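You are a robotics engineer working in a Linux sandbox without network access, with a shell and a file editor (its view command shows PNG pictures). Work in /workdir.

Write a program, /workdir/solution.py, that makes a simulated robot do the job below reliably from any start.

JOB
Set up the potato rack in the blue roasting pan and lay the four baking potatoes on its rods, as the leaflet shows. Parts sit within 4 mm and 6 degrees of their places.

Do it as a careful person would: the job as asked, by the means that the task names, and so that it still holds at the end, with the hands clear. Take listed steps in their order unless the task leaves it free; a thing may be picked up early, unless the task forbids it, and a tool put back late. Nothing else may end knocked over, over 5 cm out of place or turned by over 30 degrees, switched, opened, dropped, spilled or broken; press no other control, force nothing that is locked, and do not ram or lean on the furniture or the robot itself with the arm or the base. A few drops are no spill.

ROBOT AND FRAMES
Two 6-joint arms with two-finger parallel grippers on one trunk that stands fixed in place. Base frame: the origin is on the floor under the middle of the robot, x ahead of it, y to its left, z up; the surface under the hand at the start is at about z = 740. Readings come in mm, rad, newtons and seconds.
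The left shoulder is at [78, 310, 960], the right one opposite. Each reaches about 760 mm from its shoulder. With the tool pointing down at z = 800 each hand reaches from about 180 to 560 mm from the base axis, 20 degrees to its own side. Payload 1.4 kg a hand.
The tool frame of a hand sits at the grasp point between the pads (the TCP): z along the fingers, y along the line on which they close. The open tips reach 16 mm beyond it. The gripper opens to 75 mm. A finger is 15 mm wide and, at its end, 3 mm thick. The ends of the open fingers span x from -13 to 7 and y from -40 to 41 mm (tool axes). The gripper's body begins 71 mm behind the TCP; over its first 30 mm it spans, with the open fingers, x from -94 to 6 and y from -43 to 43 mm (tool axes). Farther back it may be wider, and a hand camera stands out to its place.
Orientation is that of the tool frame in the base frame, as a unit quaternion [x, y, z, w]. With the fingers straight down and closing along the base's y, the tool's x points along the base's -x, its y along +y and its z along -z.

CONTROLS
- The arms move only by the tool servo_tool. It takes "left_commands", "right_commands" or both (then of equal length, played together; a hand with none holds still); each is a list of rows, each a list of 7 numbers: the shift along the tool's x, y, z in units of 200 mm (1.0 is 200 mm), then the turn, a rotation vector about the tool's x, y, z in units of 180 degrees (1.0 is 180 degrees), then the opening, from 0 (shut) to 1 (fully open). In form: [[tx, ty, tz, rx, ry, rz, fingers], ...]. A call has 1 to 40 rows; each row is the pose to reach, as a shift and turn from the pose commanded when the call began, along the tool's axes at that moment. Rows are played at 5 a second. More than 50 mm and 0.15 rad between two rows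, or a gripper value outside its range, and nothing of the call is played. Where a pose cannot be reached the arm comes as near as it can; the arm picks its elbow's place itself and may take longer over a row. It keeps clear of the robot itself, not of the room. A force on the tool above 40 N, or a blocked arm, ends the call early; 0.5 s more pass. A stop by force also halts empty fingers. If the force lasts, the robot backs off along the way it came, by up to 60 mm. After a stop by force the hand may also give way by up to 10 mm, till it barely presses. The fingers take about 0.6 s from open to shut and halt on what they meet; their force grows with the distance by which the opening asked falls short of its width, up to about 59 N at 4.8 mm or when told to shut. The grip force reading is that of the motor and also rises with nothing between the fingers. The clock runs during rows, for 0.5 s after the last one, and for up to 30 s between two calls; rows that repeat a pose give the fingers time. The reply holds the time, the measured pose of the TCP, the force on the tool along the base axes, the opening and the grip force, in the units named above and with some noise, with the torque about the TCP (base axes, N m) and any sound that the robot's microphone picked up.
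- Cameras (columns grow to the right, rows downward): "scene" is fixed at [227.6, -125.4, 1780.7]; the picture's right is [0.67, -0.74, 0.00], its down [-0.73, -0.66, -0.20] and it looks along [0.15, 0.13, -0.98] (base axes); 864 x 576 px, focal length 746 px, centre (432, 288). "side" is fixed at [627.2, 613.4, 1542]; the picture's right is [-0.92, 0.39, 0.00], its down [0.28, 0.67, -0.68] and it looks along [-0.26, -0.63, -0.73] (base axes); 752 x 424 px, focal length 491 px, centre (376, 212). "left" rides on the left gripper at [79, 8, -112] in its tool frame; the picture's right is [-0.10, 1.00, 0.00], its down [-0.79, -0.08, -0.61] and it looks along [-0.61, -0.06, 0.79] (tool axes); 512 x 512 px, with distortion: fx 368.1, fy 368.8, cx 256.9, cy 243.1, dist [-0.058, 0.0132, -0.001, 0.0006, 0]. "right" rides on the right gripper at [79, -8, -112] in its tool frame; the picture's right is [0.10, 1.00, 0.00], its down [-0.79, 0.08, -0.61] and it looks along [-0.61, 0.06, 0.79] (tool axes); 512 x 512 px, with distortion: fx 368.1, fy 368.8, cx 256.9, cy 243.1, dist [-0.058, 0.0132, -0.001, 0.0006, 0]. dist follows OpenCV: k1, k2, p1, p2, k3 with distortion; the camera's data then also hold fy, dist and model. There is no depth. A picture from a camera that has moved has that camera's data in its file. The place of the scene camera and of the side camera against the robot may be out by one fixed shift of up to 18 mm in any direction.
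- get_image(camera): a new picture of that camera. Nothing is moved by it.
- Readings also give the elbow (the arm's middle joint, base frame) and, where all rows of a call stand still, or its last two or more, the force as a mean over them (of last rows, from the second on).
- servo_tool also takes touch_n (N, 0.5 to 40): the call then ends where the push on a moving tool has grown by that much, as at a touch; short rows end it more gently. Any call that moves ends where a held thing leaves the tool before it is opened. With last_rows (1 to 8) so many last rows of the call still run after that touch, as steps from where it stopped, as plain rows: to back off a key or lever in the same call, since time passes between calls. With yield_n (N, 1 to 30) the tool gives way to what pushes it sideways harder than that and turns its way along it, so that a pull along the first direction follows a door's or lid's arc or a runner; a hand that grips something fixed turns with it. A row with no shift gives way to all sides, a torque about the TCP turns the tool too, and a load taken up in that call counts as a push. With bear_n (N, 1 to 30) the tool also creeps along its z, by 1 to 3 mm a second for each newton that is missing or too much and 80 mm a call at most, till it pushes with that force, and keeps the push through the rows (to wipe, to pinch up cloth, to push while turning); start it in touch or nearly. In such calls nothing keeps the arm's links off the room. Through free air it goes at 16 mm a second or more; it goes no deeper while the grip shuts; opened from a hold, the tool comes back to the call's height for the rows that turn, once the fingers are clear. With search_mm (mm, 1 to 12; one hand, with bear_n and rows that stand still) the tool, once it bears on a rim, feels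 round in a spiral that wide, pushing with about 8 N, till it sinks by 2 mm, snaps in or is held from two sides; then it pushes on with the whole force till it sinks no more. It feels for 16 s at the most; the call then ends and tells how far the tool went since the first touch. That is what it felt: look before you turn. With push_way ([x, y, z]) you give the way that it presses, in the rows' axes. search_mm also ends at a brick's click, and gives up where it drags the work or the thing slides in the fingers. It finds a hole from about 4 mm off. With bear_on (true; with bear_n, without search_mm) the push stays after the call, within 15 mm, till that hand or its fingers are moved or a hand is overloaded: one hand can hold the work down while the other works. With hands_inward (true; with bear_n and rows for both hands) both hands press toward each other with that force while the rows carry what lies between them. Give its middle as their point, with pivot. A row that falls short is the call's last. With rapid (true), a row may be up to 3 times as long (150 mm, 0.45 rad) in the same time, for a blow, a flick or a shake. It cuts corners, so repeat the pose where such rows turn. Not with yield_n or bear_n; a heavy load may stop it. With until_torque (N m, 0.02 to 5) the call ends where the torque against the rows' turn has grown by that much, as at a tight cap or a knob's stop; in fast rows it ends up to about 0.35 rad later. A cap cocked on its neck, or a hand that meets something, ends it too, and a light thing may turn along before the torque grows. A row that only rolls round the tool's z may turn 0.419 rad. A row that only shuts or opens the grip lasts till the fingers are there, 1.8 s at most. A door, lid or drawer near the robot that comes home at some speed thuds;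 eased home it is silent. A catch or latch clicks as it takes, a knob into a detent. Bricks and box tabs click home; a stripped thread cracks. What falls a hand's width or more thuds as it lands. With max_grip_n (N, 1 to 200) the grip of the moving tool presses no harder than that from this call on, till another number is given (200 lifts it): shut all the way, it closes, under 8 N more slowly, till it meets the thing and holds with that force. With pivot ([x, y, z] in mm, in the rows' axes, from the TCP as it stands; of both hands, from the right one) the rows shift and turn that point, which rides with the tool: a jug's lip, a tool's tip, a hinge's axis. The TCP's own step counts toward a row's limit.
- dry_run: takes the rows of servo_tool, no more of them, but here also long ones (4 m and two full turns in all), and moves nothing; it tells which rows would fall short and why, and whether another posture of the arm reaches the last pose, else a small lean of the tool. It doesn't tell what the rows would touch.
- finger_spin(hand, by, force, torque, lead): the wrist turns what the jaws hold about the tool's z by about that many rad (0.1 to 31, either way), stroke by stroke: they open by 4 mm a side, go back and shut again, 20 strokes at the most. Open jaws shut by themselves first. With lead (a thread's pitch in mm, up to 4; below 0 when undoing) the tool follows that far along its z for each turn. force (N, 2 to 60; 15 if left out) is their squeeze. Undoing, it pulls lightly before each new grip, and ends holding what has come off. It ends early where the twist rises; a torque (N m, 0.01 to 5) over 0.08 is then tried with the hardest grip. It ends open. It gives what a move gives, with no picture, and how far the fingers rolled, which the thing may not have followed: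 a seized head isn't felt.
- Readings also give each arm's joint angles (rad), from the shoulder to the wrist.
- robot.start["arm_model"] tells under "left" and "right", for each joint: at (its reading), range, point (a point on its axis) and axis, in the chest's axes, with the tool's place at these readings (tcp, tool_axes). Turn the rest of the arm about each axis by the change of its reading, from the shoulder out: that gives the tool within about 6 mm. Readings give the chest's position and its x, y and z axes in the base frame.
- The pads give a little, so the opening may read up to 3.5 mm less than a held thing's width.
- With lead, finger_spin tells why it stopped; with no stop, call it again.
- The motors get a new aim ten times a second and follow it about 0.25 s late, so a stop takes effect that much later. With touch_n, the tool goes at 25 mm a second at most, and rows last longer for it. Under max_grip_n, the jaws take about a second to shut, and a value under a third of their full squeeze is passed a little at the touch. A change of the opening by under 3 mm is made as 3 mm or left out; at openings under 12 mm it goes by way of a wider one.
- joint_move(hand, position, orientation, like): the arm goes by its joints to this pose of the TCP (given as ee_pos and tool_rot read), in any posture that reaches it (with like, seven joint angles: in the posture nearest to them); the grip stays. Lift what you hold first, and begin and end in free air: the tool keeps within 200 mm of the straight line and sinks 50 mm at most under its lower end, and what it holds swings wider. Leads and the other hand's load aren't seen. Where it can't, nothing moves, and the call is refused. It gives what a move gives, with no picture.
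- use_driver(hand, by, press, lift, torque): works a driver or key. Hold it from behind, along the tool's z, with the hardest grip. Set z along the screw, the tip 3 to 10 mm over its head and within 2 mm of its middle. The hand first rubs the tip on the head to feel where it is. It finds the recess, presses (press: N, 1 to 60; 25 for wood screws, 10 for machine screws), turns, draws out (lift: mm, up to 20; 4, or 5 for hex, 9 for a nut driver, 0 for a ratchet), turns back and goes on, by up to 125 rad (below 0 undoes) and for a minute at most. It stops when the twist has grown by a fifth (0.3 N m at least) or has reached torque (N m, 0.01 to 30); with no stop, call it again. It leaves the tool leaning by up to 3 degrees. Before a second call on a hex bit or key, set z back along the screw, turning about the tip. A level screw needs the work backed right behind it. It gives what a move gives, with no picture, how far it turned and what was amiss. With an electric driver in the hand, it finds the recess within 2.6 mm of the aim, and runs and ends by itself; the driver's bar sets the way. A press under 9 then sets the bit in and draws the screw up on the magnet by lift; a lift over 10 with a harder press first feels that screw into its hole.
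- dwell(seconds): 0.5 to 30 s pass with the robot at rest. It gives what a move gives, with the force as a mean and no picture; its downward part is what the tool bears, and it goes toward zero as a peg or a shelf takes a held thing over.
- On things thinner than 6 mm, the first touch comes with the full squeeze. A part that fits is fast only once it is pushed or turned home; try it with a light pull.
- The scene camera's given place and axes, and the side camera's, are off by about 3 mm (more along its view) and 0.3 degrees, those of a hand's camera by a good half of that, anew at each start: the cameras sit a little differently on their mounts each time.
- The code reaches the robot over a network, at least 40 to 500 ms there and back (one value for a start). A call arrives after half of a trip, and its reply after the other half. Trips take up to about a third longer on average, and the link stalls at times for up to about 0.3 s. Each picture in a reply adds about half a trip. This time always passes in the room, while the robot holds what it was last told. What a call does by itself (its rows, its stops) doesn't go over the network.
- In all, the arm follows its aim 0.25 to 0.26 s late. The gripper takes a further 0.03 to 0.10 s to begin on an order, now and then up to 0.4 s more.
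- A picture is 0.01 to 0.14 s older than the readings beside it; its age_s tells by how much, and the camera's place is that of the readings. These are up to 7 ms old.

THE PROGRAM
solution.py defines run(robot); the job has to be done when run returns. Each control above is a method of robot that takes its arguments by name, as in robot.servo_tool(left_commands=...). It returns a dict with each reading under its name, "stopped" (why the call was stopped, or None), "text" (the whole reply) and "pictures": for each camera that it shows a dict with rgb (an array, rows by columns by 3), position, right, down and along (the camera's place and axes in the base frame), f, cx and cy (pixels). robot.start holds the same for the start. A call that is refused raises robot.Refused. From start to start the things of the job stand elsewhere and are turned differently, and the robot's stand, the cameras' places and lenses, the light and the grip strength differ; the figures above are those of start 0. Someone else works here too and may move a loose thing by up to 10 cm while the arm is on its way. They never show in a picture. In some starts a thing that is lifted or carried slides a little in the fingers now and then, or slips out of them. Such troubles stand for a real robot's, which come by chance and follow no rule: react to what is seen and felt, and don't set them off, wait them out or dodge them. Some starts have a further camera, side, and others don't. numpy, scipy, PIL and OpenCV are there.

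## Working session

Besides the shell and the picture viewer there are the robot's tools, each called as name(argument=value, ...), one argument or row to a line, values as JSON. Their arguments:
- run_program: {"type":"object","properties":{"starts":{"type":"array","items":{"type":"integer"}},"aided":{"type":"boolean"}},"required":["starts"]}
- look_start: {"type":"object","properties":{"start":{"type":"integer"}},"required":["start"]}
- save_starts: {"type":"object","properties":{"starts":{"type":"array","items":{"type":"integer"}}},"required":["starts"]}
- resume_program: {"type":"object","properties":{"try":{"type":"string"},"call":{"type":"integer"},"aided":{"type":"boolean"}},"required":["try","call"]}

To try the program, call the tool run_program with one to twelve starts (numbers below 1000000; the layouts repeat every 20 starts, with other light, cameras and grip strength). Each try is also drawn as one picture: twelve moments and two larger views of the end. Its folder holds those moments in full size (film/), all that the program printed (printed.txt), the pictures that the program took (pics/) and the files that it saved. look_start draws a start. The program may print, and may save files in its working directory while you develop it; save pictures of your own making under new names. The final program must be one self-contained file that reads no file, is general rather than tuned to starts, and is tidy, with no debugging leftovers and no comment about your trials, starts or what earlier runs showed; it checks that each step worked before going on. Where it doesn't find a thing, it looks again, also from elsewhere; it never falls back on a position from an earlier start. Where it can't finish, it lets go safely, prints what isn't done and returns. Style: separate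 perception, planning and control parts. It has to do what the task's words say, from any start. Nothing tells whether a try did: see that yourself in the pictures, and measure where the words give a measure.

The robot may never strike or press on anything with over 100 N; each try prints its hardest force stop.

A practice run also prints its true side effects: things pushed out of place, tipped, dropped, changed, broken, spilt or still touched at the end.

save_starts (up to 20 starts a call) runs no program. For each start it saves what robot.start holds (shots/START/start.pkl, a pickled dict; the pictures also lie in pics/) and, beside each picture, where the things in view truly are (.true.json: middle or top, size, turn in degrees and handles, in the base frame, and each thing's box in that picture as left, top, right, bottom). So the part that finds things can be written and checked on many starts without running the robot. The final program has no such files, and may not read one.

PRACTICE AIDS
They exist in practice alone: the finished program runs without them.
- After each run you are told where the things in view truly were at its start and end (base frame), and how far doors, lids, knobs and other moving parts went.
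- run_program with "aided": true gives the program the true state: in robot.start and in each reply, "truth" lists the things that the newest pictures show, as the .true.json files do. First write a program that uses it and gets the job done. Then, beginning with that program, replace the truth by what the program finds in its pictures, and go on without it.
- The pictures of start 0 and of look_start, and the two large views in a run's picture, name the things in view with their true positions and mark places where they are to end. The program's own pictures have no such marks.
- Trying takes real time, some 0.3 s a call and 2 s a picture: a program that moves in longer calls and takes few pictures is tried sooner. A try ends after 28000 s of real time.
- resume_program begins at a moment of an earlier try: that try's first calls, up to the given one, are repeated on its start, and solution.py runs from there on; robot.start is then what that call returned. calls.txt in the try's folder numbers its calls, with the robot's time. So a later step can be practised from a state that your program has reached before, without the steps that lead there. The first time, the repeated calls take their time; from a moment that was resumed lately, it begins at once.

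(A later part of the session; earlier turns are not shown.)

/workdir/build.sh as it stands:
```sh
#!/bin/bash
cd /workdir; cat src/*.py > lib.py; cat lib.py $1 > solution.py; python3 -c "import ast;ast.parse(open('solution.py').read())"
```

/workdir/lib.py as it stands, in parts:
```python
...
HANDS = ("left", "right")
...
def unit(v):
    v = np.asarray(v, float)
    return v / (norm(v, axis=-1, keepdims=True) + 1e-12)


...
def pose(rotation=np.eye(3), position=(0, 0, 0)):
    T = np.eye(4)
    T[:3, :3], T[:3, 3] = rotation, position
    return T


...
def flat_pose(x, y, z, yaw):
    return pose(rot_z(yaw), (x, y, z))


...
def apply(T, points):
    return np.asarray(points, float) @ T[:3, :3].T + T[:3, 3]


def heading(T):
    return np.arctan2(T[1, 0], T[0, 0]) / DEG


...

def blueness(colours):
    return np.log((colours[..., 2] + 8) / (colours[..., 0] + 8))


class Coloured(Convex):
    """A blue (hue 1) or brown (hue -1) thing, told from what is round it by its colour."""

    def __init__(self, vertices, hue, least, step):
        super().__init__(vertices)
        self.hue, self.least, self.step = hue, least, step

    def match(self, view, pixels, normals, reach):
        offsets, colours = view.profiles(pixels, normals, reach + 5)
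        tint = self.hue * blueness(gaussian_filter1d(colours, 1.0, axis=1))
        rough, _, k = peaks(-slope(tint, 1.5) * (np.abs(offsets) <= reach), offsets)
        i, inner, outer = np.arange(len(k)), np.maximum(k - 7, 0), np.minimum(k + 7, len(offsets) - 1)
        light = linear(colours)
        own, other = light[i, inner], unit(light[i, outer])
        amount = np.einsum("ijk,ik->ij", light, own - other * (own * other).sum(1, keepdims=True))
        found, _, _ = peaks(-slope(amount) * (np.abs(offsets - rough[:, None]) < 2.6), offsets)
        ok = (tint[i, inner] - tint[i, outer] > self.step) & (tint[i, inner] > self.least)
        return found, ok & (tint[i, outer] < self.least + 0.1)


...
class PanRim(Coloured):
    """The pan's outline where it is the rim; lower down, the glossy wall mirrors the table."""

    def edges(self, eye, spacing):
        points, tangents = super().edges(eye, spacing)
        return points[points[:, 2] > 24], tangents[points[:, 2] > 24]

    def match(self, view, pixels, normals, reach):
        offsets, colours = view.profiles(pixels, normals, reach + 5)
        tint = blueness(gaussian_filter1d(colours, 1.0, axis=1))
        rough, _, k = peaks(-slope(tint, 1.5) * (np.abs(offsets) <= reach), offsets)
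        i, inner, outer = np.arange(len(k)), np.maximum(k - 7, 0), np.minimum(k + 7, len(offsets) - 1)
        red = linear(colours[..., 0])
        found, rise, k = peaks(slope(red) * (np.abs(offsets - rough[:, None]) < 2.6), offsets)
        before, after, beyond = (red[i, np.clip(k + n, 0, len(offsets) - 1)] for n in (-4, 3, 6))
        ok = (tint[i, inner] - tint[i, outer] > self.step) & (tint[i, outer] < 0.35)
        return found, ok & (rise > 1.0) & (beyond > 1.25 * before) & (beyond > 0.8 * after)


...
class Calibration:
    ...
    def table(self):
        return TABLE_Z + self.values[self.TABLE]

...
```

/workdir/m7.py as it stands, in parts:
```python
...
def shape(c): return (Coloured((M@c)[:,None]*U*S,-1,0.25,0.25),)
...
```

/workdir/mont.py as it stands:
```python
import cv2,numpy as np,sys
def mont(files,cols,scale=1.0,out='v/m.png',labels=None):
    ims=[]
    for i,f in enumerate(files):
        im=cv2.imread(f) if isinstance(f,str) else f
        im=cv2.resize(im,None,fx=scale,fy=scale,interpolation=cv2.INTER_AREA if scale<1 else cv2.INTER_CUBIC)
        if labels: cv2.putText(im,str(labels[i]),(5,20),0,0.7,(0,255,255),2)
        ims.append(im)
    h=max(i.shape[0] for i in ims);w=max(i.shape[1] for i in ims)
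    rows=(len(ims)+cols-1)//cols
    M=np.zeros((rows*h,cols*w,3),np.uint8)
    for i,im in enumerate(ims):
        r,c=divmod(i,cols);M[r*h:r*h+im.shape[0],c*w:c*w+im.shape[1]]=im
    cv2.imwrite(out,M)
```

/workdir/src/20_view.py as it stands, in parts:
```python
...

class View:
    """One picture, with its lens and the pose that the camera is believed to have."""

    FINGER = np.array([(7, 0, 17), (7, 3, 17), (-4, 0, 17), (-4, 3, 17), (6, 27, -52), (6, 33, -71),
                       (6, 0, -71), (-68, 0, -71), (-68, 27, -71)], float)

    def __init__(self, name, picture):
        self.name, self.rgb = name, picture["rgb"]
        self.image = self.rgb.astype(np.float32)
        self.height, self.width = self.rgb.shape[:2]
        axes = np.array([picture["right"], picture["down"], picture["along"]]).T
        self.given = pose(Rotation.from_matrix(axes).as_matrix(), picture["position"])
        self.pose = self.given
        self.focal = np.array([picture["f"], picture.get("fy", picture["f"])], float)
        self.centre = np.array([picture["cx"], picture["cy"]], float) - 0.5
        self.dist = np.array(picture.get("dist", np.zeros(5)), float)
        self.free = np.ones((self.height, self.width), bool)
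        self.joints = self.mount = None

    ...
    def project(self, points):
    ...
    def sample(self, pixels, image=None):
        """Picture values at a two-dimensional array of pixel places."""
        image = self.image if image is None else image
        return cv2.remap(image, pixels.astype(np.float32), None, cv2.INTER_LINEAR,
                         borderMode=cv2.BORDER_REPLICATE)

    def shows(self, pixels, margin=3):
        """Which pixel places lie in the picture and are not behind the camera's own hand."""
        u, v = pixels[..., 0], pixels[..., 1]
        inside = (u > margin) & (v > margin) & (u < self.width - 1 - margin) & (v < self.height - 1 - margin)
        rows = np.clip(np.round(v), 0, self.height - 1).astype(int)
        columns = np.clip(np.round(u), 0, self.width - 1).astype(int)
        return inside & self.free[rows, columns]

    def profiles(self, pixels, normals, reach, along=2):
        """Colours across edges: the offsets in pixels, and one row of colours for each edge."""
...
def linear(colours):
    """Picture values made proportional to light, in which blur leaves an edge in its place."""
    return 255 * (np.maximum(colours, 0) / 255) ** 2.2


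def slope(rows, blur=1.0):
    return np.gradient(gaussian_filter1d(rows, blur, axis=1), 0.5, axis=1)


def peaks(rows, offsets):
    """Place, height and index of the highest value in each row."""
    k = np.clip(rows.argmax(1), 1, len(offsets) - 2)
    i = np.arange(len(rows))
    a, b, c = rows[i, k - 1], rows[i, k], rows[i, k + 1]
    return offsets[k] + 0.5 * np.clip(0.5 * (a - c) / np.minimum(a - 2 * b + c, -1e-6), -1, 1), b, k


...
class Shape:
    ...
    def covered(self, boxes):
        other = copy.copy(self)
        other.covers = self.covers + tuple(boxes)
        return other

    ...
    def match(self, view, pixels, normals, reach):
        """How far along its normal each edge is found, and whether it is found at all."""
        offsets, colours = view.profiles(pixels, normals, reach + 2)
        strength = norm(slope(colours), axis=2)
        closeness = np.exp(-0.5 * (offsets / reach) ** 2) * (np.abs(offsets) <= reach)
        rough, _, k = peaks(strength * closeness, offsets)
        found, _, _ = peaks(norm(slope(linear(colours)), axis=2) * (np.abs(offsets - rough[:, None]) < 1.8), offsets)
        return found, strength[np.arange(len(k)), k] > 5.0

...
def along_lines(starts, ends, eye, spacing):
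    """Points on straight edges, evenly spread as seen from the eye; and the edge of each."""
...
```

View /workdir/v/a.png

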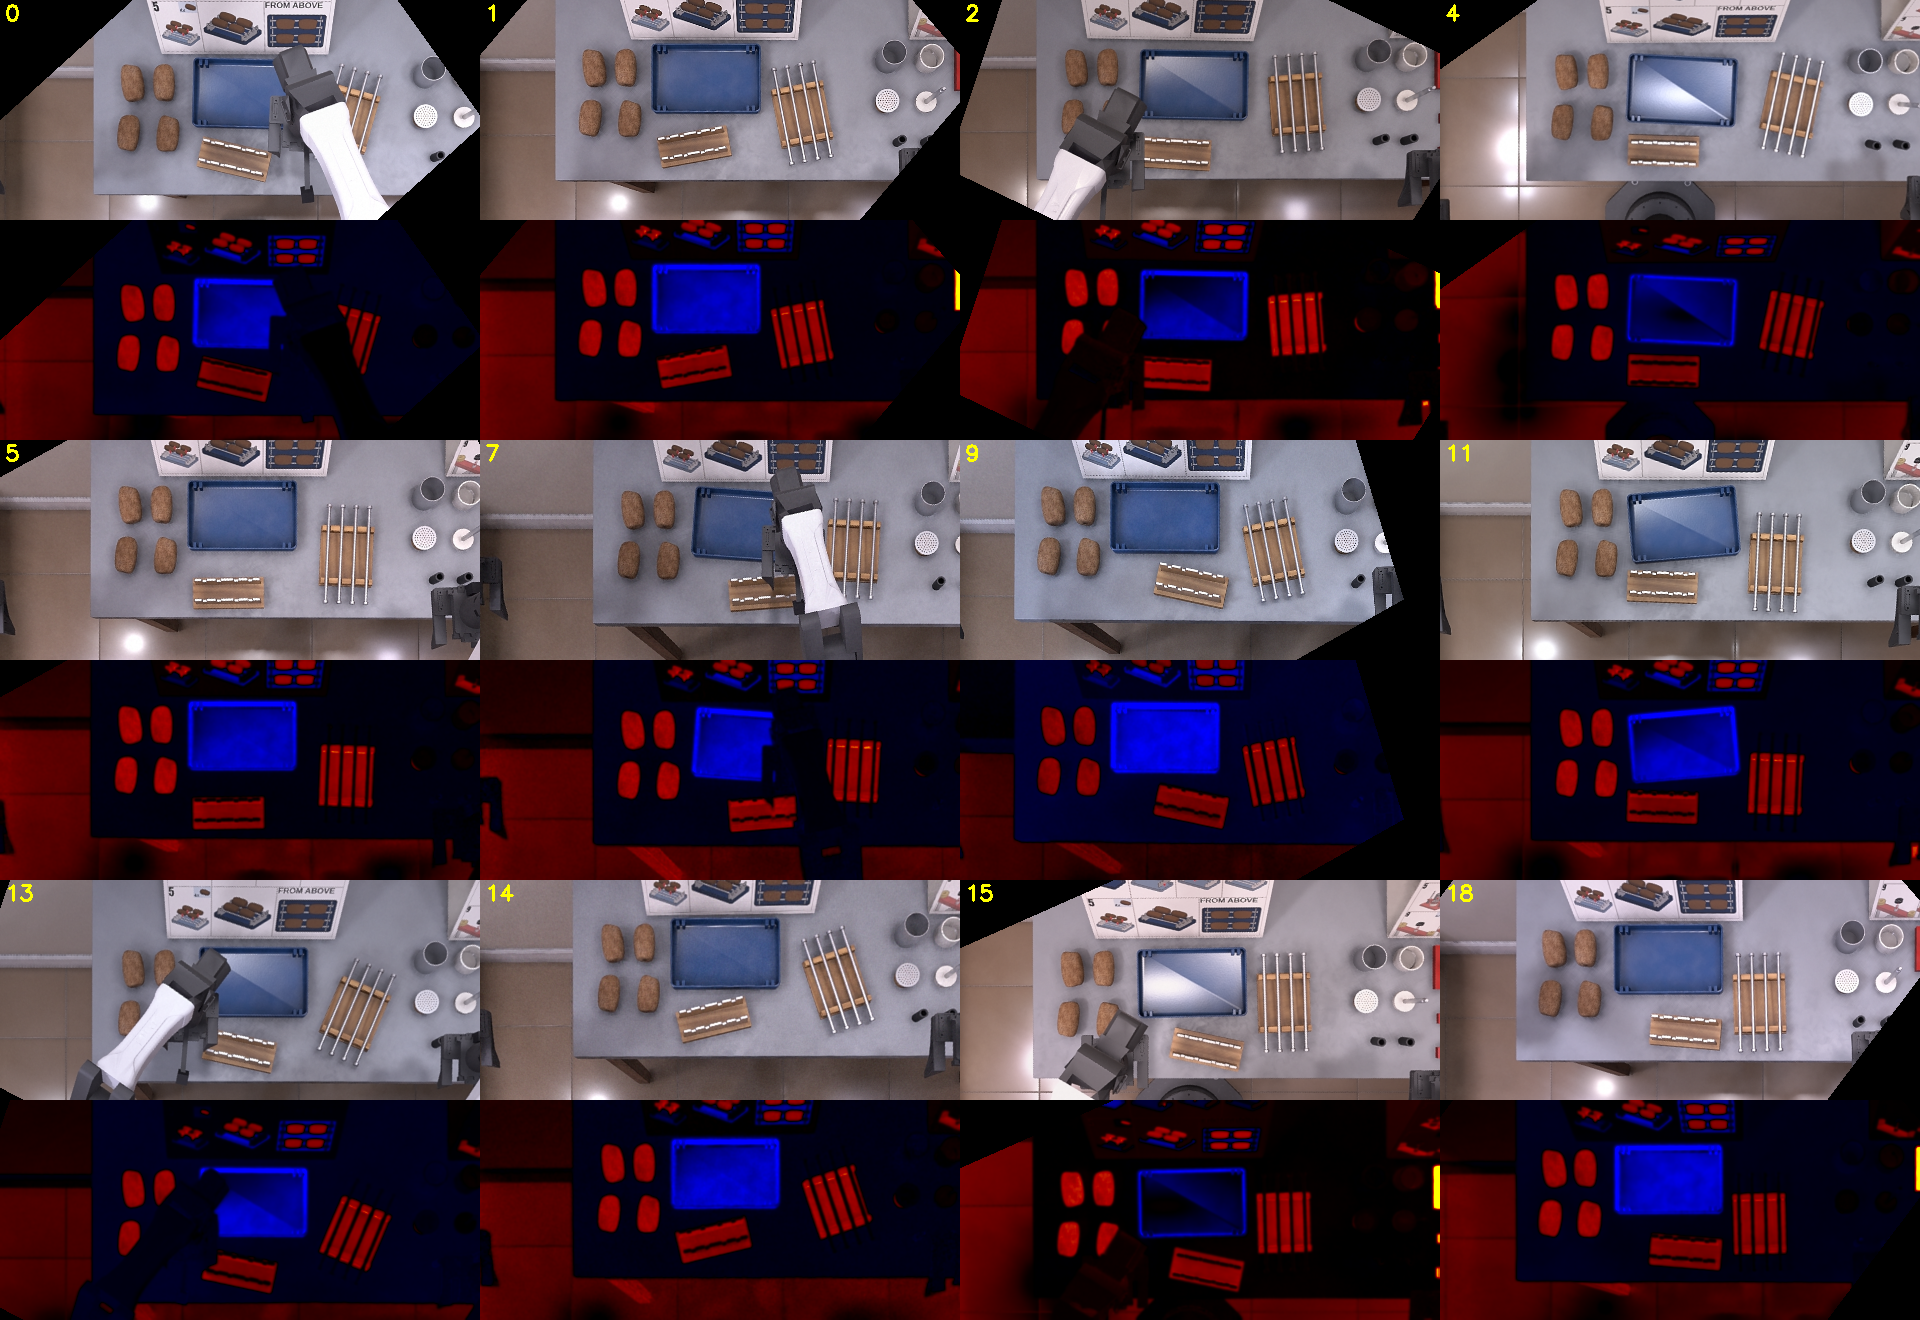

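```bash
cd /workdir; python3 - <<'E'
import pickle,numpy as np
p='/workdir/src/20_view.py';s=open(p).read()
s=s.replace("        self.image = self.rgb.astype(np.float32)\n","        self.image = white_balanced(self.rgb)\n")
s=s.replace('''class View:
''','''def blueness(colours):
    return np.log((colours[..., 2] + 8) / (colours[..., 0] + 8))


def white_balanced(rgb):
    """The picture with its colour cast taken out, judged by the things in it that are about grey."""
    image = rgb.astype(np.float32)
    few = image[::6, ::6].reshape(-1, 3)
    grey = few[(np.abs(blueness(few) - 0.05) < 0.22) & (few[:, 1] > 60) & (few.max(1) < 245)]
    if len(grey) > 50:
        image *= np.median(grey[:, 1:2] / grey, axis=0)
    return image


class View:
''')
open(p,'w').write(s)
c,P=pickle.load(open('/workdir/pot.pkl','rb'))
print(len(c),np.round(c,3).tolist())
E
cat > src/25_things.py <<'E'
class Coloured(Convex):
    """A blue (hue 1) or brown (hue -1) thing, told from what is round it by its colour."""

    def __init__(self, vertices, hue, least):
        super().__init__(vertices)
        self.hue, self.least = hue, least

    def colour_edge(self, view, pixels, normals, reach):
        """Where the colour ends, roughly, and the profiles in which that was found."""
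        offsets, colours = view.profiles(pixels, normals, reach + 5)
        tint = self.hue * blueness(gaussian_filter1d(colours, 1.0, axis=1))
        rough, _, k = peaks(-slope(tint, 1.5) * (np.abs(offsets) <= reach), offsets)
        i = np.arange(len(k))
        inner, outer = (i, np.maximum(k - 7, 0)), (i, np.minimum(k + 7, len(offsets) - 1))
        ok = (tint[inner] - tint[outer] > 0.22) & (tint[inner] > self.least) & (tint[outer] < self.least + 0.05)
        return offsets, linear(colours), np.abs(offsets - rough[:, None]) < 2.6, inner, outer, ok

    def match(self, view, pixels, normals, reach):
        offsets, light, near, inner, outer, ok = self.colour_edge(view, pixels, normals, reach)
        own, other = light[inner], unit(light[outer])
        amount = np.einsum("ijk,ik->ij", light, own - other * (own * other).sum(1, keepdims=True))
        return peaks(-slope(amount) * near, offsets)[0], ok


class PanRim(Coloured):
    """The pan's outline where it is the rim; lower down, the glossy wall mirrors the table."""

    def edges(self, eye, spacing):
        points, tangents = super().edges(eye, spacing)
        return points[points[:, 2] > 24], tangents[points[:, 2] > 24]

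    def match(self, view, pixels, normals, reach):
        offsets, light, near, _, _, ok = self.colour_edge(view, pixels, normals, reach)
        found, rise, k = peaks(slope(light[..., 0]) * near, offsets)
        before, after, beyond = (light[np.arange(len(k)), np.clip(k + n, 0, len(offsets) - 1), 0] for n in (-4, 3, 6))
        return found, ok & (rise > 1.0) & (beyond > 1.25 * before) & (beyond > 0.8 * after)


class PostTops(Shape):
    """The tops of the posts that form the pan's slots: lighter than what is round them."""

    covers = tuple(((x - 3.5, -135, 0), (x + 3.5, 135, 28.5)) for x in (-83, 83))

    def __init__(self):
        loops = []
        for sx, sy, inner in itertools.product((1, -1), (1, -1), (99.4, 113.4)):
            (x0, x1), (y0, y1) = sorted([sx * 66.9, sx * 84]), sorted([sy * inner, sy * (inner + 7.05)])
            loops.append([(x, y, POST_TOP) for x, y in ((x0, y0), (x0, y1), (x1, y1), (x1, y0))])
        starts, ends = np.reshape(loops, (-1, 3)), np.roll(loops, -1, 1).reshape(-1, 3)
        self.starts, self.ends = starts + unit(ends - starts), ends - unit(ends - starts)

    def edges(self, eye, spacing):
        return along_lines(self.starts, self.ends, eye, 0.7 * spacing)[:2]

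    def match(self, view, pixels, normals, reach):
        reach = min(reach, 5)
        offsets, colours = view.profiles(pixels, normals, reach + 2, along=1)
        light = colours.mean(2)
        _, fall, k = peaks(-slope(light) * closeness(offsets, reach), offsets)
        found, _, _ = peaks(-slope(linear(light)) * (np.abs(offsets - offsets[k, None]) < 1.6), offsets)
        return found, (fall > 2.0) & (blueness(colours[np.arange(len(k)), k]) > 0.2)


class Plate(Shape):
    """A notched plate. Its frame is at the middle of its foot, with x along it and z up."""

    def __init__(self):
        outline = [(-80, 3), (-80, 49), (-77, 52)]
        for x in NOTCHES:
            outline += [(x - 6.8, 52), (x - 4.8, 50), (x - 4.8, 40), (x + 4.8, 40), (x + 4.8, 50), (x + 6.8, 52)]
        outline += [(77, 52), (80, 49), (80, 3), (77, 0), (-77, 0)]
        self.corners = np.array([(x, 0, z) for x, z in outline], float)
        self.sides = np.roll(self.corners, -1, 0) - self.corners
        self.outward = unit(np.cross(self.sides, [0, 1, 0]))
        self.vertices = corners((-80, -2.5, 0), (80, 2.5, 52))
        limits = np.r_[-80, np.ravel([(x - 4.8, x + 4.8) for x in NOTCHES]), 80].reshape(-1, 2)
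        self.covers = (((-79.7, -2.3, 2), (79.7, 2.3, 39.8)),) + tuple(
            ((a + 0.2, -2.3, 30), (b - 0.2, 2.3, 48.8)) for a, b in limits) + tuple(
            ((a + 3.2, -2.3, 30), (b - 3.2, 2.3, 51.8)) for a, b in limits)

    def edges(self, eye, spacing):
        shown = ((eye - self.corners) * self.outward).sum(1) > 0
        half, starts, ends = np.array([0, 2.5, 0]), [], []
        for side in (1, -1):
            which = shown | (side * eye[1] > 2.5)
            starts.append(self.corners[which] + side * half)
            ends.append(starts[-1] + self.sides[which])
        which = shown | np.roll(shown, 1)
        starts.append(self.corners[which] - 0.7 * half)
        ends.append(self.corners[which] + 0.7 * half)
        return along_lines(np.vstack(starts), np.vstack(ends), eye, 0.7 * spacing)[:2]


class RodShaft(Shape):
    """The shaft of a rod. The rod's frame is at its middle, with x along it."""

    covers = tuple(((x - 3, -7, -7), (x + 3, 7, 7)) for x in (-119, 119))

    def edges(self, eye, spacing):
        distance = np.hypot(eye[1], eye[2])
        angles = np.arctan2(eye[2], eye[1]) + np.array([1, -1]) * np.arccos(min(1.0, 4 / distance))
        touches = np.c_[np.zeros(2), 4 * np.cos(angles), 4 * np.sin(angles)]
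        reach = np.array([[114.0, 0, 0], [-114.0, 0, 0]])
        return along_lines(touches - reach, touches + reach, eye, 1.5 * spacing)[:2]


class RodHead(Convex):
    def __init__(self, end):
        t = np.linspace(0, 2 * np.pi, 24, endpoint=False)
        super().__init__(np.vstack([np.c_[np.full(24, end * x), r * np.cos(t), r * np.sin(t)]
                                    for x, r in ((116, 6.5), (116.5, 7), (121.5, 7), (122, 6.5))]))
        self.covers = (((-116, -4.5, -4.5), (116, 4.5, 4.5)),)

    def edges(self, eye, spacing):
        return super().edges(eye, 0.6 * spacing)


def corners(low, high):
    return np.array(list(itertools.product(*zip(low, high))), float)


def pan_vertices():
    loops = []
    for t in np.linspace(0, np.pi / 2, 4):
        c, s = 1 - np.cos(t), 1 - np.sin(t)
        for inset, z in ((2.5 * c, 28 - 2.5 * s), (1.2 + 6.4 * c, 6.4 * s)):
            for k, (sx, sy) in enumerate([(1, 1), (-1, 1), (-1, -1), (1, -1)]):
                a = (k + np.linspace(0, 1, 7)) * np.pi / 2
                loops.append(np.c_[sx * 72.6 + (12.4 - inset) * np.cos(a),
                                   sy * 122.6 + (12.4 - inset) * np.sin(a), np.full(7, z)])
    return np.vstack(loops)


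def potato_vertices(count=900):
    """A potato as it lies on a table: an ellipsoid scaled by a polynomial of the direction."""
    k = np.arange(count) + 0.5
    x, turn = 1 - 2 * k / count, k * np.pi * (3 - 5 ** 0.5)
    u = np.c_[x, np.sqrt(1 - x * x) * np.cos(turn), np.sqrt(1 - x * x) * np.sin(turn)]
    powers = [(i, j, n - i - j) for n in (5, 6) for i in range(n + 1) for j in range(n + 1 - i)]
    scale = sum(c * np.prod(u ** p, axis=1) for c, p in zip(POTATO_TERMS, powers))
    return u * scale[:, None] * [44, 27, 21]


POST_TOP = 24.3
NOTCHES = (-55, -21, 21, 55)
HOLDER_SLOTS = (-24, 24)
REST_PLACES = (-49.5, -16.5, 16.5, 49.5)
POTATO_TERMS = @@

PAN = (PanRim(pan_vertices(), 1, 0.25), PostTops())
HOLDER = (Coloured(corners((-38, -88, 0), (38, 88, 18)), -1, 0.35).covered(
    ((x - 5, -83, 18), (x + 5, 83, 61)) for x in HOLDER_SLOTS),)
REST = (Coloured(corners((-75, -66, 0), (75, 66, 14)), -1, 0.35).covered(
    ((-125, y - 5, 17), (125, y + 5, 27)) for y in REST_PLACES),)
PLATE = (Plate(),)
ROD = (RodShaft(), RodHead(1), RodHead(-1))
POTATO = (Coloured(potato_vertices(), -1, 0.3),)


class TopView:
    """A picture laid flat on a level, for finding things by their colour and outline."""

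    CELL = 2.5

    def __init__(self, view, low, high, z):
        self.view, self.z = view, z
        xs, ys = (np.arange(a, b, self.CELL) for a, b in zip(low, high))
        self.places = np.stack(np.meshgrid(xs, ys, [z], indexing="ij"), -1)[:, :, 0]
        pixels = view.project(self.places)
        self.known = view.shows(pixels) & ((self.places - view.eye) @ view.pose[:3, 2] > 20)
        self.tint = blueness(view.sample(pixels, cv2.GaussianBlur(view.image, (0, 0), 0.8)))

    def footprint(self, vertices, T, size):
        """The cells that a convex thing hides, in a square of that size round its place."""
        points = apply(T, vertices)
        eye = self.view.eye if self.view.name in HANDS else T[:3, 3] + [0, 0, 1e4]
        flat = eye + (points - eye) * ((self.z - eye[2]) / np.minimum(points[:, 2] - eye[2], -1))[:, None]
        cells = ((flat - T[:3, 3])[:, 1::-1] / self.CELL + size // 2) * 16
        mask = np.zeros((size, size), np.uint8)
        return cv2.fillConvexPoly(mask, cv2.convexHull(cells.astype(np.int32)), 1, shift=4)

    def scores(self, shape, z, yaws):
        """For each cell the best agreement (up to 1) of the shape's outline there, and its yaw."""
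        colour = (np.clip((shape.hue * self.tint - shape.least) / 0.1, -1, 1) * self.known).astype(np.float32)
        size = 2 * int(np.abs(shape.vertices[:, :2]).max() * 1.3 / self.CELL + 16) + 1
        middle, brush = self.places.mean((0, 1)), cv2.getStructuringElement(cv2.MORPH_ELLIPSE, (9, 9))
        best, best_yaw = np.full(colour.shape, -1.0), np.zeros(colour.shape)
        for yaw in yaws:
            T = flat_pose(middle[0], middle[1], z, yaw)
            body = self.footprint(shape.vertices, T, size)
            plain = 1 - np.max([0 * body] + [self.footprint(corners(*box), T, size) for box in shape.covers], axis=0)
            inner, outer = (body - cv2.erode(body, brush)) * plain, (cv2.dilate(body, brush) - body) * plain
            kernel = (inner / max(inner.sum(), 1) - outer / max(outer.sum(), 1)).astype(np.float32) / 2
            score = cv2.filter2D(colour, -1, kernel, borderType=cv2.BORDER_CONSTANT)
            best_yaw[score > best] = yaw
            best = np.maximum(best, score)
        return best, best_yaw

    def search(self, shape, z, yaws, count=1, apart=50.0, allowed=None):
        """The best places of a shape, as (score, pose), no nearer to each other than `apart`."""
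        score, yaw = self.scores(shape, z, yaws)
        if allowed is not None:
            score[~allowed(self.places)] = -1
        found = []
        for _ in range(count):
            cell = np.unravel_index(score.argmax(), score.shape)
            found.append((score[cell], flat_pose(*self.places[cell][:2], z, yaw[cell])))
            score[norm(self.places - self.places[cell], axis=2) < apart] = -1
        return found


E
python3 - <<'E'
import pickle,numpy as np,textwrap
c,P=pickle.load(open('/workdir/pot.pkl','rb'))
t='('+'\n    '.join(['']+textwrap.wrap(', '.join(f'{x:.3f}' for x in c),100))+')'
p='/workdir/src/25_things.py';s=open(p).read().replace('@@',t);open(p,'w').write(s)
p='/workdir/src/20_view.py';s=open(p).read()
s=s.replace('''        closeness = np.exp(-0.5 * (offsets / reach) ** 2) * (np.abs(offsets) <= reach)
        rough, _, k = peaks(strength * closeness, offsets)''','''        rough, _, k = peaks(strength * closeness(offsets, reach), offsets)''').replace('''def peaks(''','''def closeness(offsets, reach):
    return np.exp(-0.5 * (offsets / reach) ** 2) * (np.abs(offsets) <= reach)


def peaks(''')
open(p,'w').write(s)
E
./build.sh; cat >> dev.py <<'E'
import json
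def truth(i,name): return [x for x in json.load(open(f'shots/{i}/pics/000_scene.true.json'))['things'] if x['name']==name]
E
cat > m9.py <<'E'
from dev import *
import time
for i in range(20):
    st=pickle.load(open(f'shots/{i}/start.pkl','rb'));v=View('scene',st['pictures']['scene']);t0=time.time()
    tv=TopView(v,(200,-620),(800,560),758)
    out=f'{i:2d}'
    for nm,sh,n,dy in (('roasting pan',PAN,2,90),('notched plate',HOLDER,2,90),('rack rod',REST,2,0),('baking potato',POTATO,6,0)):
        r=tv.search(sh[0],760 if n>2 else 740,range(-90,90,3 if n<3 else 10),n,50)
        tt=truth(i,nm);c=np.array([t['centre'][:2] for t in tt])
        out+=' | '+' '.join(f'{s:.2f}' for s,T in r)
        if n==2 and len(c): out+=f" {r[0][1][:2,3]-c.mean(0)} {heading(r[0][1])-tt[0]['yaw']-dy:.0f}"
        elif len(c): out+=' '+str([int(norm(c-T[:2,3],axis=1).min()) for s,T in r])
    print(out,round(time.time()-t0,1))
E
python3 m9.py
```

```text
49 [-0.092, 0.052, -0.285, 0.034, -0.082, 0.005, -0.03, -0.005, -0.086, -0.056, -0.028, -0.339, 0.295, -0.536, -0.055, 0.027, 0.063, 0.023, 0.079, 0.135, -0.033, 1.039, 0.176, 3.214, 0.169, 2.973, 0.067, 0.978, -0.062, 0.05, 0.255, 0.018, -0.003, -0.005, 3.449, 0.352, 6.827, 0.363, 3.217, 0.341, -0.037, 0.241, -0.119, 4.041, -0.015, 4.143, -0.099, 0.046, 0.854]
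 0 | 0.56 0.46 [12.5 -0.5] 1 | 0.54 0.40 [12.  -0.5] 1 | 0.39 0.37 [8.25 2.25] 1 | 0.89 0.83 0.81 0.79 0.51 0.47 [12, 13, 14, 14, 481, 128] 1.0
 1 | 0.85 0.41 [ 0. -5.] 0 | 0.62 0.50 [  87.5 -246. ] -88 | 0.72 0.38 [-4.   -6.25] 1 | 0.89 0.84 0.81 0.79 0.54 0.53 [3, 2, 3, 2, 414, 425] 0.9
 2 | 0.82 0.43 [ 3.  -8.5] 1 | 0.57 0.44 [ 108. -286.] -84 | 0.68 0.40 [-1.75 -8.  ] -1 | 0.85 0.76 0.54 0.53 0.53 0.41 [8, 7, 10, 460, 460, 225] 1.0
 3 | 0.69 0.45 [ 5.  -7.5] 0 | 0.51 0.48 [  72.5 -288. ] 87 | 0.53 0.35 [-0.5  -7.75] -1 | 0.88 0.83 0.78 0.78 0.53 0.49 [7, 8, 6, 9, 457, 480] 1.1
 4 | 0.88 0.45 [-9. 12.] 0 | 0.62 0.44 [  96. -278.] 80 | 0.54 0.37 [-8.5  11.25] 0 | 0.79 0.72 0.70 0.69 0.59 0.59 [18, 19, 19, 19, 458, 472] 1.2
 5 | 0.83 0.40 [7.5 5. ] 0 | 0.65 0.51 [ 113.5 -264. ] 86 | 0.73 0.39 [2.  5.5] -1 | 0.86 0.83 0.79 0.77 0.53 0.53 [10, 11, 11, 11, 463, 434] 1.2
 6 | 0.86 0.43 [ -5.5 -14.5] 1 | 0.61 0.43 [ 157. -220.] -85 | 0.65 0.37 [ -6.75 -14.  ] -2 | 0.78 0.73 0.71 0.70 0.56 0.55 [13, 14, 12, 13, 484, 478] 1.2
 7 | 0.49 0.43 [-4.  -0.5] 1 | 0.56 0.53 [  82.  -249.5] 82 | 0.65 0.40 [-9.75 -2.  ] 0 | 0.84 0.83 0.77 0.76 0.56 0.53 [5, 4, 3, 3, 442, 482] 1.1
 8 | 0.89 0.46 [ 7.5 -8.5] 0 | 0.63 0.45 [  90. -208.] -70 | 0.68 0.38 [ 4.  -8.5] 1 | 0.87 0.82 0.79 0.77 0.55 0.55 [9, 11, 12, 11, 448, 457] 1.2
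 9 | 0.72 0.39 [ 5.  -2.5] 0 | 0.72 0.64 [-3.5 -2.5] 0 | 0.78 0.39 [-4. -2.] 1 | 0.86 0.86 0.80 0.78 0.53 0.53 [5, 3, 6, 6, 487, 445] 1.1
10 | 0.82 0.39 [-7.5 -7.5] 0 | 0.64 0.48 [  70.  -176.5] -69 | 0.69 0.37 [-13.25  -8.  ] -1 | 0.81 0.80 0.74 0.74 0.55 0.55 [7, 8, 8, 7, 487, 480] 1.2
11 | 0.82 0.39 [0.  5.5] 1 | 0.63 0.45 [  40.5 -252.5] 89 | 0.63 0.39 [-2.5  4.5] 0 | 0.80 0.78 0.73 0.73 0.57 0.56 [7, 5, 4, 5, 404, 405] 1.1
12 | 0.83 0.40 [14.  8.] 0 | 0.66 0.52 [ 137. -206.] 79 | 0.76 0.39 [13.25  7.25] 0 | 0.84 0.81 0.75 0.74 0.53 0.53 [19, 16, 16, 17, 472, 471] 1.2
13 | 0.65 0.47 [-0.5 -2.5] 0 | 0.65 0.50 [  85.5 -261. ] 78 | 0.74 0.39 [-5.75 -2.5 ] -1 | 0.79 0.57 0.56 0.54 0.53 0.48 [0, 498, 440, 7, 2, 378] 1.2
14 | 0.72 0.36 [15.  -2.5] 0 | 0.60 0.50 [ 109. -282.] -85 | 0.59 0.40 [10.   -3.75] 0 | 0.81 0.80 0.73 0.72 0.59 0.59 [12, 11, 11, 14, 500, 486] 1.2
15 | 0.84 0.43 [-1. -1.] -1 | 0.62 0.50 [ 130.5 -167.5] -75 | 0.67 0.39 [-1.5 -0.5] -2 | 0.85 0.76 0.75 0.57 0.55 0.49 [2, 2, 2, 425, 463, 215] 1.2
16 | 0.69 0.40 [-5.5  1. ] 2 | 0.82 0.55 [-12.   1.] 1 | 0.67 0.42 [-10.75   0.  ] 2 | 0.83 0.82 0.79 0.76 0.55 0.54 [6, 8, 7, 6, 434, 430] 1.2
17 | 0.82 0.40 [-5.5  1.5] 1 | 0.52 0.37 [-8.5  4. ] 1 | 0.37 0.36 [-58.25 212.5 ] 104 | 0.82 0.78 0.76 0.75 0.43 0.42 [6, 8, 6, 5, 207, 377] 1.1
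18 | 0.86 0.40 [-1.5 -3. ] 0 | 0.57 0.56 [  52.  -216.5] -85 | 0.77 0.38 [-4.25 -4.  ] -2 | 0.88 0.83 0.80 0.79 0.54 0.53 [3, 2, 3, 2, 446, 442] 1.2
19 | 0.93 0.47 [-12.5   5. ] 0 | 0.45 0.39 [  64.5 -245.5] -95 | 0.46 0.30 [-17.5   6. ] -1 | 0.80 0.74 0.68 0.68 0.59 0.53 [10, 10, 12, 9, 452, 450] 1.2
```

```bash
cd /workdir; python3 - <<'E'
p='/workdir/src/25_things.py';s=open(p).read()
s=s.replace('''        colour = (np.clip((shape.hue * self.tint - shape.least) / 0.1, -1, 1) * self.known).astype(np.float32)
''','''        colour = np.clip((shape.hue * self.tint - shape.least) / 0.1, -1, 1).astype(np.float32)
        if shape.covers:
            colour = cv2.morphologyEx(colour, cv2.MORPH_CLOSE, cv2.getStructuringElement(cv2.MORPH_ELLIPSE, (7, 7)))
        colour *= self.known
''').replace('''            plain = 1 - np.max([0 * body] + [self.footprint(corners(*box), T, size) for box in shape.covers], axis=0)
            inner, outer = (body - cv2.erode(body, brush)) * plain, (cv2.dilate(body, brush) - body) * plain
''','''            inner, outer = body - cv2.erode(body, brush), cv2.dilate(body, brush) - body
''').replace("potato_vertices(), -1, 0.3)","potato_vertices(), -1, 0.4)")
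open(p,'w').write(s)
E
./build.sh; python3 m9.py
```

```text
 0 | 0.56 0.46 [12.5 -0.5] 1 | 0.61 0.43 [12.  -0.5] 1 | 0.40 0.35 [8.25 4.75] 1 | 0.83 0.78 0.74 0.72 0.50 0.45 [15, 11, 14, 14, 478, 362] 1.1
 1 | 0.85 0.41 [ 0. -5.] 0 | 0.58 0.43 [-5. -6.] 2 | 0.70 0.36 [-4.   -6.25] 1 | 0.82 0.78 0.70 0.70 0.58 0.55 [3, 2, 3, 2, 414, 457] 1.1
 2 | 0.82 0.43 [ 3.  -8.5] 1 | 0.49 0.43 [ 0.5 -6. ] 0 | 0.74 0.39 [-1.75 -5.5 ] -1 | 0.78 0.69 0.57 0.56 0.48 0.43 [8, 7, 460, 460, 10, 328] 1.1
 3 | 0.69 0.45 [ 5.  -7.5] 0 | 0.51 0.43 [ 2.5 -8. ] 0 | 0.53 0.34 [-0.5  -7.75] -1 | 0.79 0.76 0.70 0.68 0.58 0.47 [7, 8, 6, 8, 457, 375] 1.1
 4 | 0.88 0.45 [-9. 12.] 0 | 0.48 0.40 [ 126. -283.] 80 | 0.51 0.32 [-8.5  11.25] 0 | 0.66 0.59 0.57 0.57 0.47 0.47 [18, 17, 19, 19, 488, 472] 1.1
 5 | 0.83 0.40 [7.5 5. ] 0 | 0.54 0.45 [3.5 6. ] -1 | 0.75 0.35 [4.5 5.5] 2 | 0.79 0.74 0.69 0.67 0.58 0.53 [12, 11, 11, 11, 466, 463] 1.1
 6 | 0.86 0.43 [ -5.5 -14.5] 1 | 0.46 0.45 [ -5.5 -12.5] 2 | 0.65 0.32 [ -6.75 -14.  ] -2 | 0.67 0.63 0.60 0.60 0.51 0.44 [13, 13, 12, 14, 483, 446] 1.1
 7 | 0.49 0.43 [-4.  -0.5] 1 | 0.56 0.43 [-13.   -4.5] -2 | 0.64 0.38 [-9.75  0.5 ] 0 | 0.76 0.74 0.68 0.66 0.58 0.58 [4, 3, 3, 3, 482, 442] 1.1
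 8 | 0.89 0.46 [ 7.5 -8.5] 0 | 0.46 0.44 [ 7.5 -5.5] -1 | 0.66 0.34 [ 4. -6.] 1 | 0.81 0.75 0.71 0.70 0.54 0.49 [9, 11, 12, 9, 448, 457] 1.1
 9 | 0.72 0.39 [ 5.  -2.5] 0 | 0.78 0.44 [-3.5 -2.5] 0 | 0.79 0.37 [-4. -2.] 1 | 0.80 0.79 0.69 0.66 0.58 0.57 [7, 3, 6, 6, 445, 487] 1.1
10 | 0.82 0.39 [-7.5 -7.5] 0 | 0.55 0.45 [-17.5  -4. ] 0 | 0.66 0.32 [-13.25  -5.5 ] 2 | 0.67 0.66 0.62 0.61 0.55 0.51 [7, 8, 8, 7, 480, 455] 1.0
11 | 0.82 0.39 [0.  5.5] 1 | 0.48 0.44 [-9.5  5. ] 2 | 0.62 0.31 [-2.5  7. ] 3 | 0.68 0.65 0.61 0.59 0.50 0.43 [5, 5, 4, 5, 440, 404] 0.9
12 | 0.83 0.40 [14.  8.] 0 | 0.50 0.44 [12.   6.5] 1 | 0.77 0.33 [13.25  7.25] 0 | 0.70 0.70 0.62 0.60 0.59 0.57 [19, 16, 16, 18, 498, 472] 0.9
13 | 0.65 0.47 [-0.5 -2.5] 0 | 0.45 0.41 [  85.5 -261. ] 78 | 0.73 0.33 [-5.75 -2.5 ] -1 | 0.65 0.58 0.54 0.47 0.45 0.45 [0, 467, 440, 9, 4, 378] 1.0
14 | 0.72 0.36 [15.  -2.5] 0 | 0.57 0.44 [ 4.  -4.5] -1 | 0.61 0.33 [10.   -1.25] 0 | 0.65 0.64 0.60 0.59 0.56 0.56 [12, 11, 486, 11, 14, 500] 1.1
15 | 0.84 0.43 [-1. -1.] -1 | 0.54 0.44 [-4.5  0. ] 0 | 0.66 0.36 [-1.5  2. ] -2 | 0.76 0.64 0.64 0.54 0.51 0.44 [2, 2, 2, 462, 460, 6] 1.1
16 | 0.69 0.40 [-5.5  1. ] 2 | 0.88 0.47 [-12.   1.] 1 | 0.84 0.39 [-10.75   2.5 ] -1 | 0.80 0.80 0.74 0.71 0.56 0.56 [6, 6, 7, 6, 498, 495] 1.1
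17 | 0.82 0.40 [-5.5  1.5] 1 | 0.55 0.38 [-8.5  4. ] 1 | 0.35 0.34 [-58.25 212.5 ] 104 | 0.73 0.70 0.68 0.67 0.41 0.36 [5, 8, 6, 5, 383, 307] 1.2
18 | 0.86 0.40 [-1.5 -3. ] 0 | 0.50 0.44 [-3. -4.] -1 | 0.73 0.34 [-4.25 -4.  ] -2 | 0.78 0.74 0.68 0.63 0.59 0.54 [3, 2, 3, 2, 442, 446] 1.2
19 | 0.93 0.47 [-12.5   5. ] 0 | 0.40 0.39 [ 52. 232.] -8 | 0.44 0.30 [-17.5   6. ] -1 | 0.61 0.56 0.48 0.48 0.37 0.28 [8, 10, 13, 12, 452, 450] 1.1
```

```bash
cd /workdir; sed -i 's/np.clip((shape.hue \* self.tint - shape.least) \/ 0.1, -1, 1)/np.clip((shape.hue * self.tint - 0.2) \/ 0.08, -1, 1)/; s/potato_vertices(), -1, 0.4)/potato_vertices(), -1, 0.25)/; s/(38, 88, 18)), -1, 0.35)/(38, 88, 18)), -1, 0.25)/; s/(75, 66, 14)), -1, 0.35)/(75, 66, 14)), -1, 0.25)/' src/25_things.py; ./build.sh; python3 m9.py
```

```text
 0 | 0.55 0.46 [12.5  2. ] 1 | 0.90 0.48 [ 9.5 -0.5] 1 | 0.46 0.43 [ 30.75 702.25] 16 | 0.91 0.86 0.85 0.84 0.50 0.49 [12, 13, 14, 14, 125, 215] 1.3
 1 | 0.81 0.39 [ 0. -5.] 0 | 0.78 0.47 [-5. -6.] 2 | 0.83 0.46 [-4.   -3.75] 1 | 0.88 0.87 0.86 0.85 0.47 0.47 [3, 2, 3, 2, 231, 414] 1.2
 2 | 0.81 0.42 [ 3.  -8.5] 1 | 0.71 0.49 [ 0.5 -8.5] 0 | 0.83 0.50 [-1.75 -5.5 ] -1 | 0.89 0.81 0.56 0.53 0.52 0.46 [8, 7, 10, 430, 430, 495] 1.1
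 3 | 0.65 0.43 [ 5.  -7.5] 0 | 0.67 0.49 [ 0. -8.] 0 | 0.61 0.52 [-0.5  -7.75] -1 | 0.91 0.85 0.83 0.83 0.46 0.45 [7, 8, 6, 9, 276, 457] 1.2
 4 | 0.84 0.44 [-9. 12.] 0 | 0.70 0.45 [-9.  14.5] 2 | 0.78 0.37 [-8.5  13.75] 0 | 0.88 0.81 0.79 0.78 0.56 0.54 [18, 20, 19, 19, 437, 458] 1.2
 5 | 0.77 0.39 [10.  5.] 0 | 0.82 0.47 [3.5 6. ] -1 | 0.87 0.47 [4.5 5.5] -1 | 0.88 0.87 0.83 0.83 0.46 0.46 [10, 11, 11, 11, 463, 400] 1.2
 6 | 0.87 0.44 [ -5.5 -14.5] 1 | 0.75 0.45 [ -5.5 -15. ] -1 | 0.81 0.47 [ -6.75 -14.  ] -2 | 0.87 0.82 0.80 0.78 0.50 0.49 [13, 14, 12, 13, 202, 280] 1.2
 7 | 0.45 0.43 [-4.  -0.5] 1 | 0.65 0.45 [-10.5  -2. ] 1 | 0.75 0.45 [-9.75 -2.  ] 0 | 0.86 0.86 0.82 0.81 0.53 0.48 [5, 4, 3, 4, 299, 442] 1.2
 8 | 0.86 0.42 [ 7.5 -8.5] 0 | 0.72 0.44 [ 5. -8.] -1 | 0.83 0.48 [ 4. -6.] 1 | 0.90 0.84 0.83 0.83 0.48 0.48 [9, 9, 11, 12, 384, 395] 1.2
 9 | 0.68 0.40 [ 5.  -2.5] 0 | 0.89 0.46 [-3.5 -2.5] 0 | 0.87 0.57 [-4. -2.] 1 | 0.87 0.84 0.83 0.83 0.50 0.48 [3, 5, 6, 6, 327, 203] 1.2
10 | 0.77 0.37 [-7.5 -7.5] 0 | 0.78 0.45 [-12.5  -6.5] 0 | 0.86 0.45 [-13.25  -5.5 ] -1 | 0.87 0.87 0.81 0.81 0.50 0.50 [9, 8, 7, 8, 417, 425] 1.2
11 | 0.77 0.40 [0.  5.5] 1 | 0.72 0.45 [-4.5  5. ] 2 | 0.82 0.44 [-2.5  7. ] 0 | 0.86 0.84 0.79 0.79 0.51 0.51 [4, 5, 4, 5, 404, 405] 1.1
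12 | 0.77 0.38 [14.  8.] 0 | 0.77 0.46 [9.5 6.5] 1 | 0.88 0.39 [13.25  7.25] 0 | 0.89 0.87 0.82 0.81 0.46 0.46 [19, 16, 19, 16, 443, 174] 1.1
13 | 0.62 0.44 [-0.5 -2.5] 0 | 0.56 0.45 [-7. -1.] 0 | 0.86 0.44 [-5.75 -2.5 ] -1 | 0.86 0.61 0.56 0.50 0.48 0.45 [0, 1, 2, 498, 440, 141] 1.1
14 | 0.63 0.37 [15.  -2.5] 0 | 0.77 0.45 [ 6.5 -2. ] -1 | 0.83 0.40 [10.   -1.25] 0 | 0.86 0.85 0.79 0.79 0.57 0.56 [12, 11, 14, 11, 440, 424] 1.0
15 | 0.86 0.44 [-1. -1.] -1 | 0.91 0.49 [-2.  0.] 0 | 0.83 0.38 [-1.5  2. ] -2 | 0.90 0.85 0.82 0.54 0.52 0.50 [2, 2, 2, 212, 304, 460] 1.1
16 | 0.64 0.40 [-5.5  1. ] 2 | 0.90 0.48 [-12.   1.] 1 | 0.82 0.57 [-10.75   2.5 ] 2 | 0.84 0.84 0.82 0.80 0.56 0.54 [8, 8, 7, 7, 430, 434] 1.1
17 | 0.78 0.39 [-5.5  1.5] 1 | 0.72 0.45 [-11.   4.] -2 | 0.49 0.38 [ 39.25 717.5 ] 17 | 0.87 0.85 0.81 0.80 0.47 0.42 [6, 8, 6, 5, 207, 377] 1.0
18 | 0.80 0.39 [ 1. -3.] 0 | 0.74 0.46 [-5.5 -4. ] 2 | 0.88 0.44 [-4.25 -4.  ] -2 | 0.87 0.87 0.85 0.85 0.47 0.47 [2, 3, 2, 3, 316, 447] 0.9
19 | 0.91 0.47 [-12.5   5. ] 0 | 0.76 0.46 [-13.    4.5] 1 | 0.75 0.38 [-15.   6.] -1 | 0.89 0.83 0.79 0.78 0.55 0.53 [10, 12, 12, 9, 417, 453] 0.8
```

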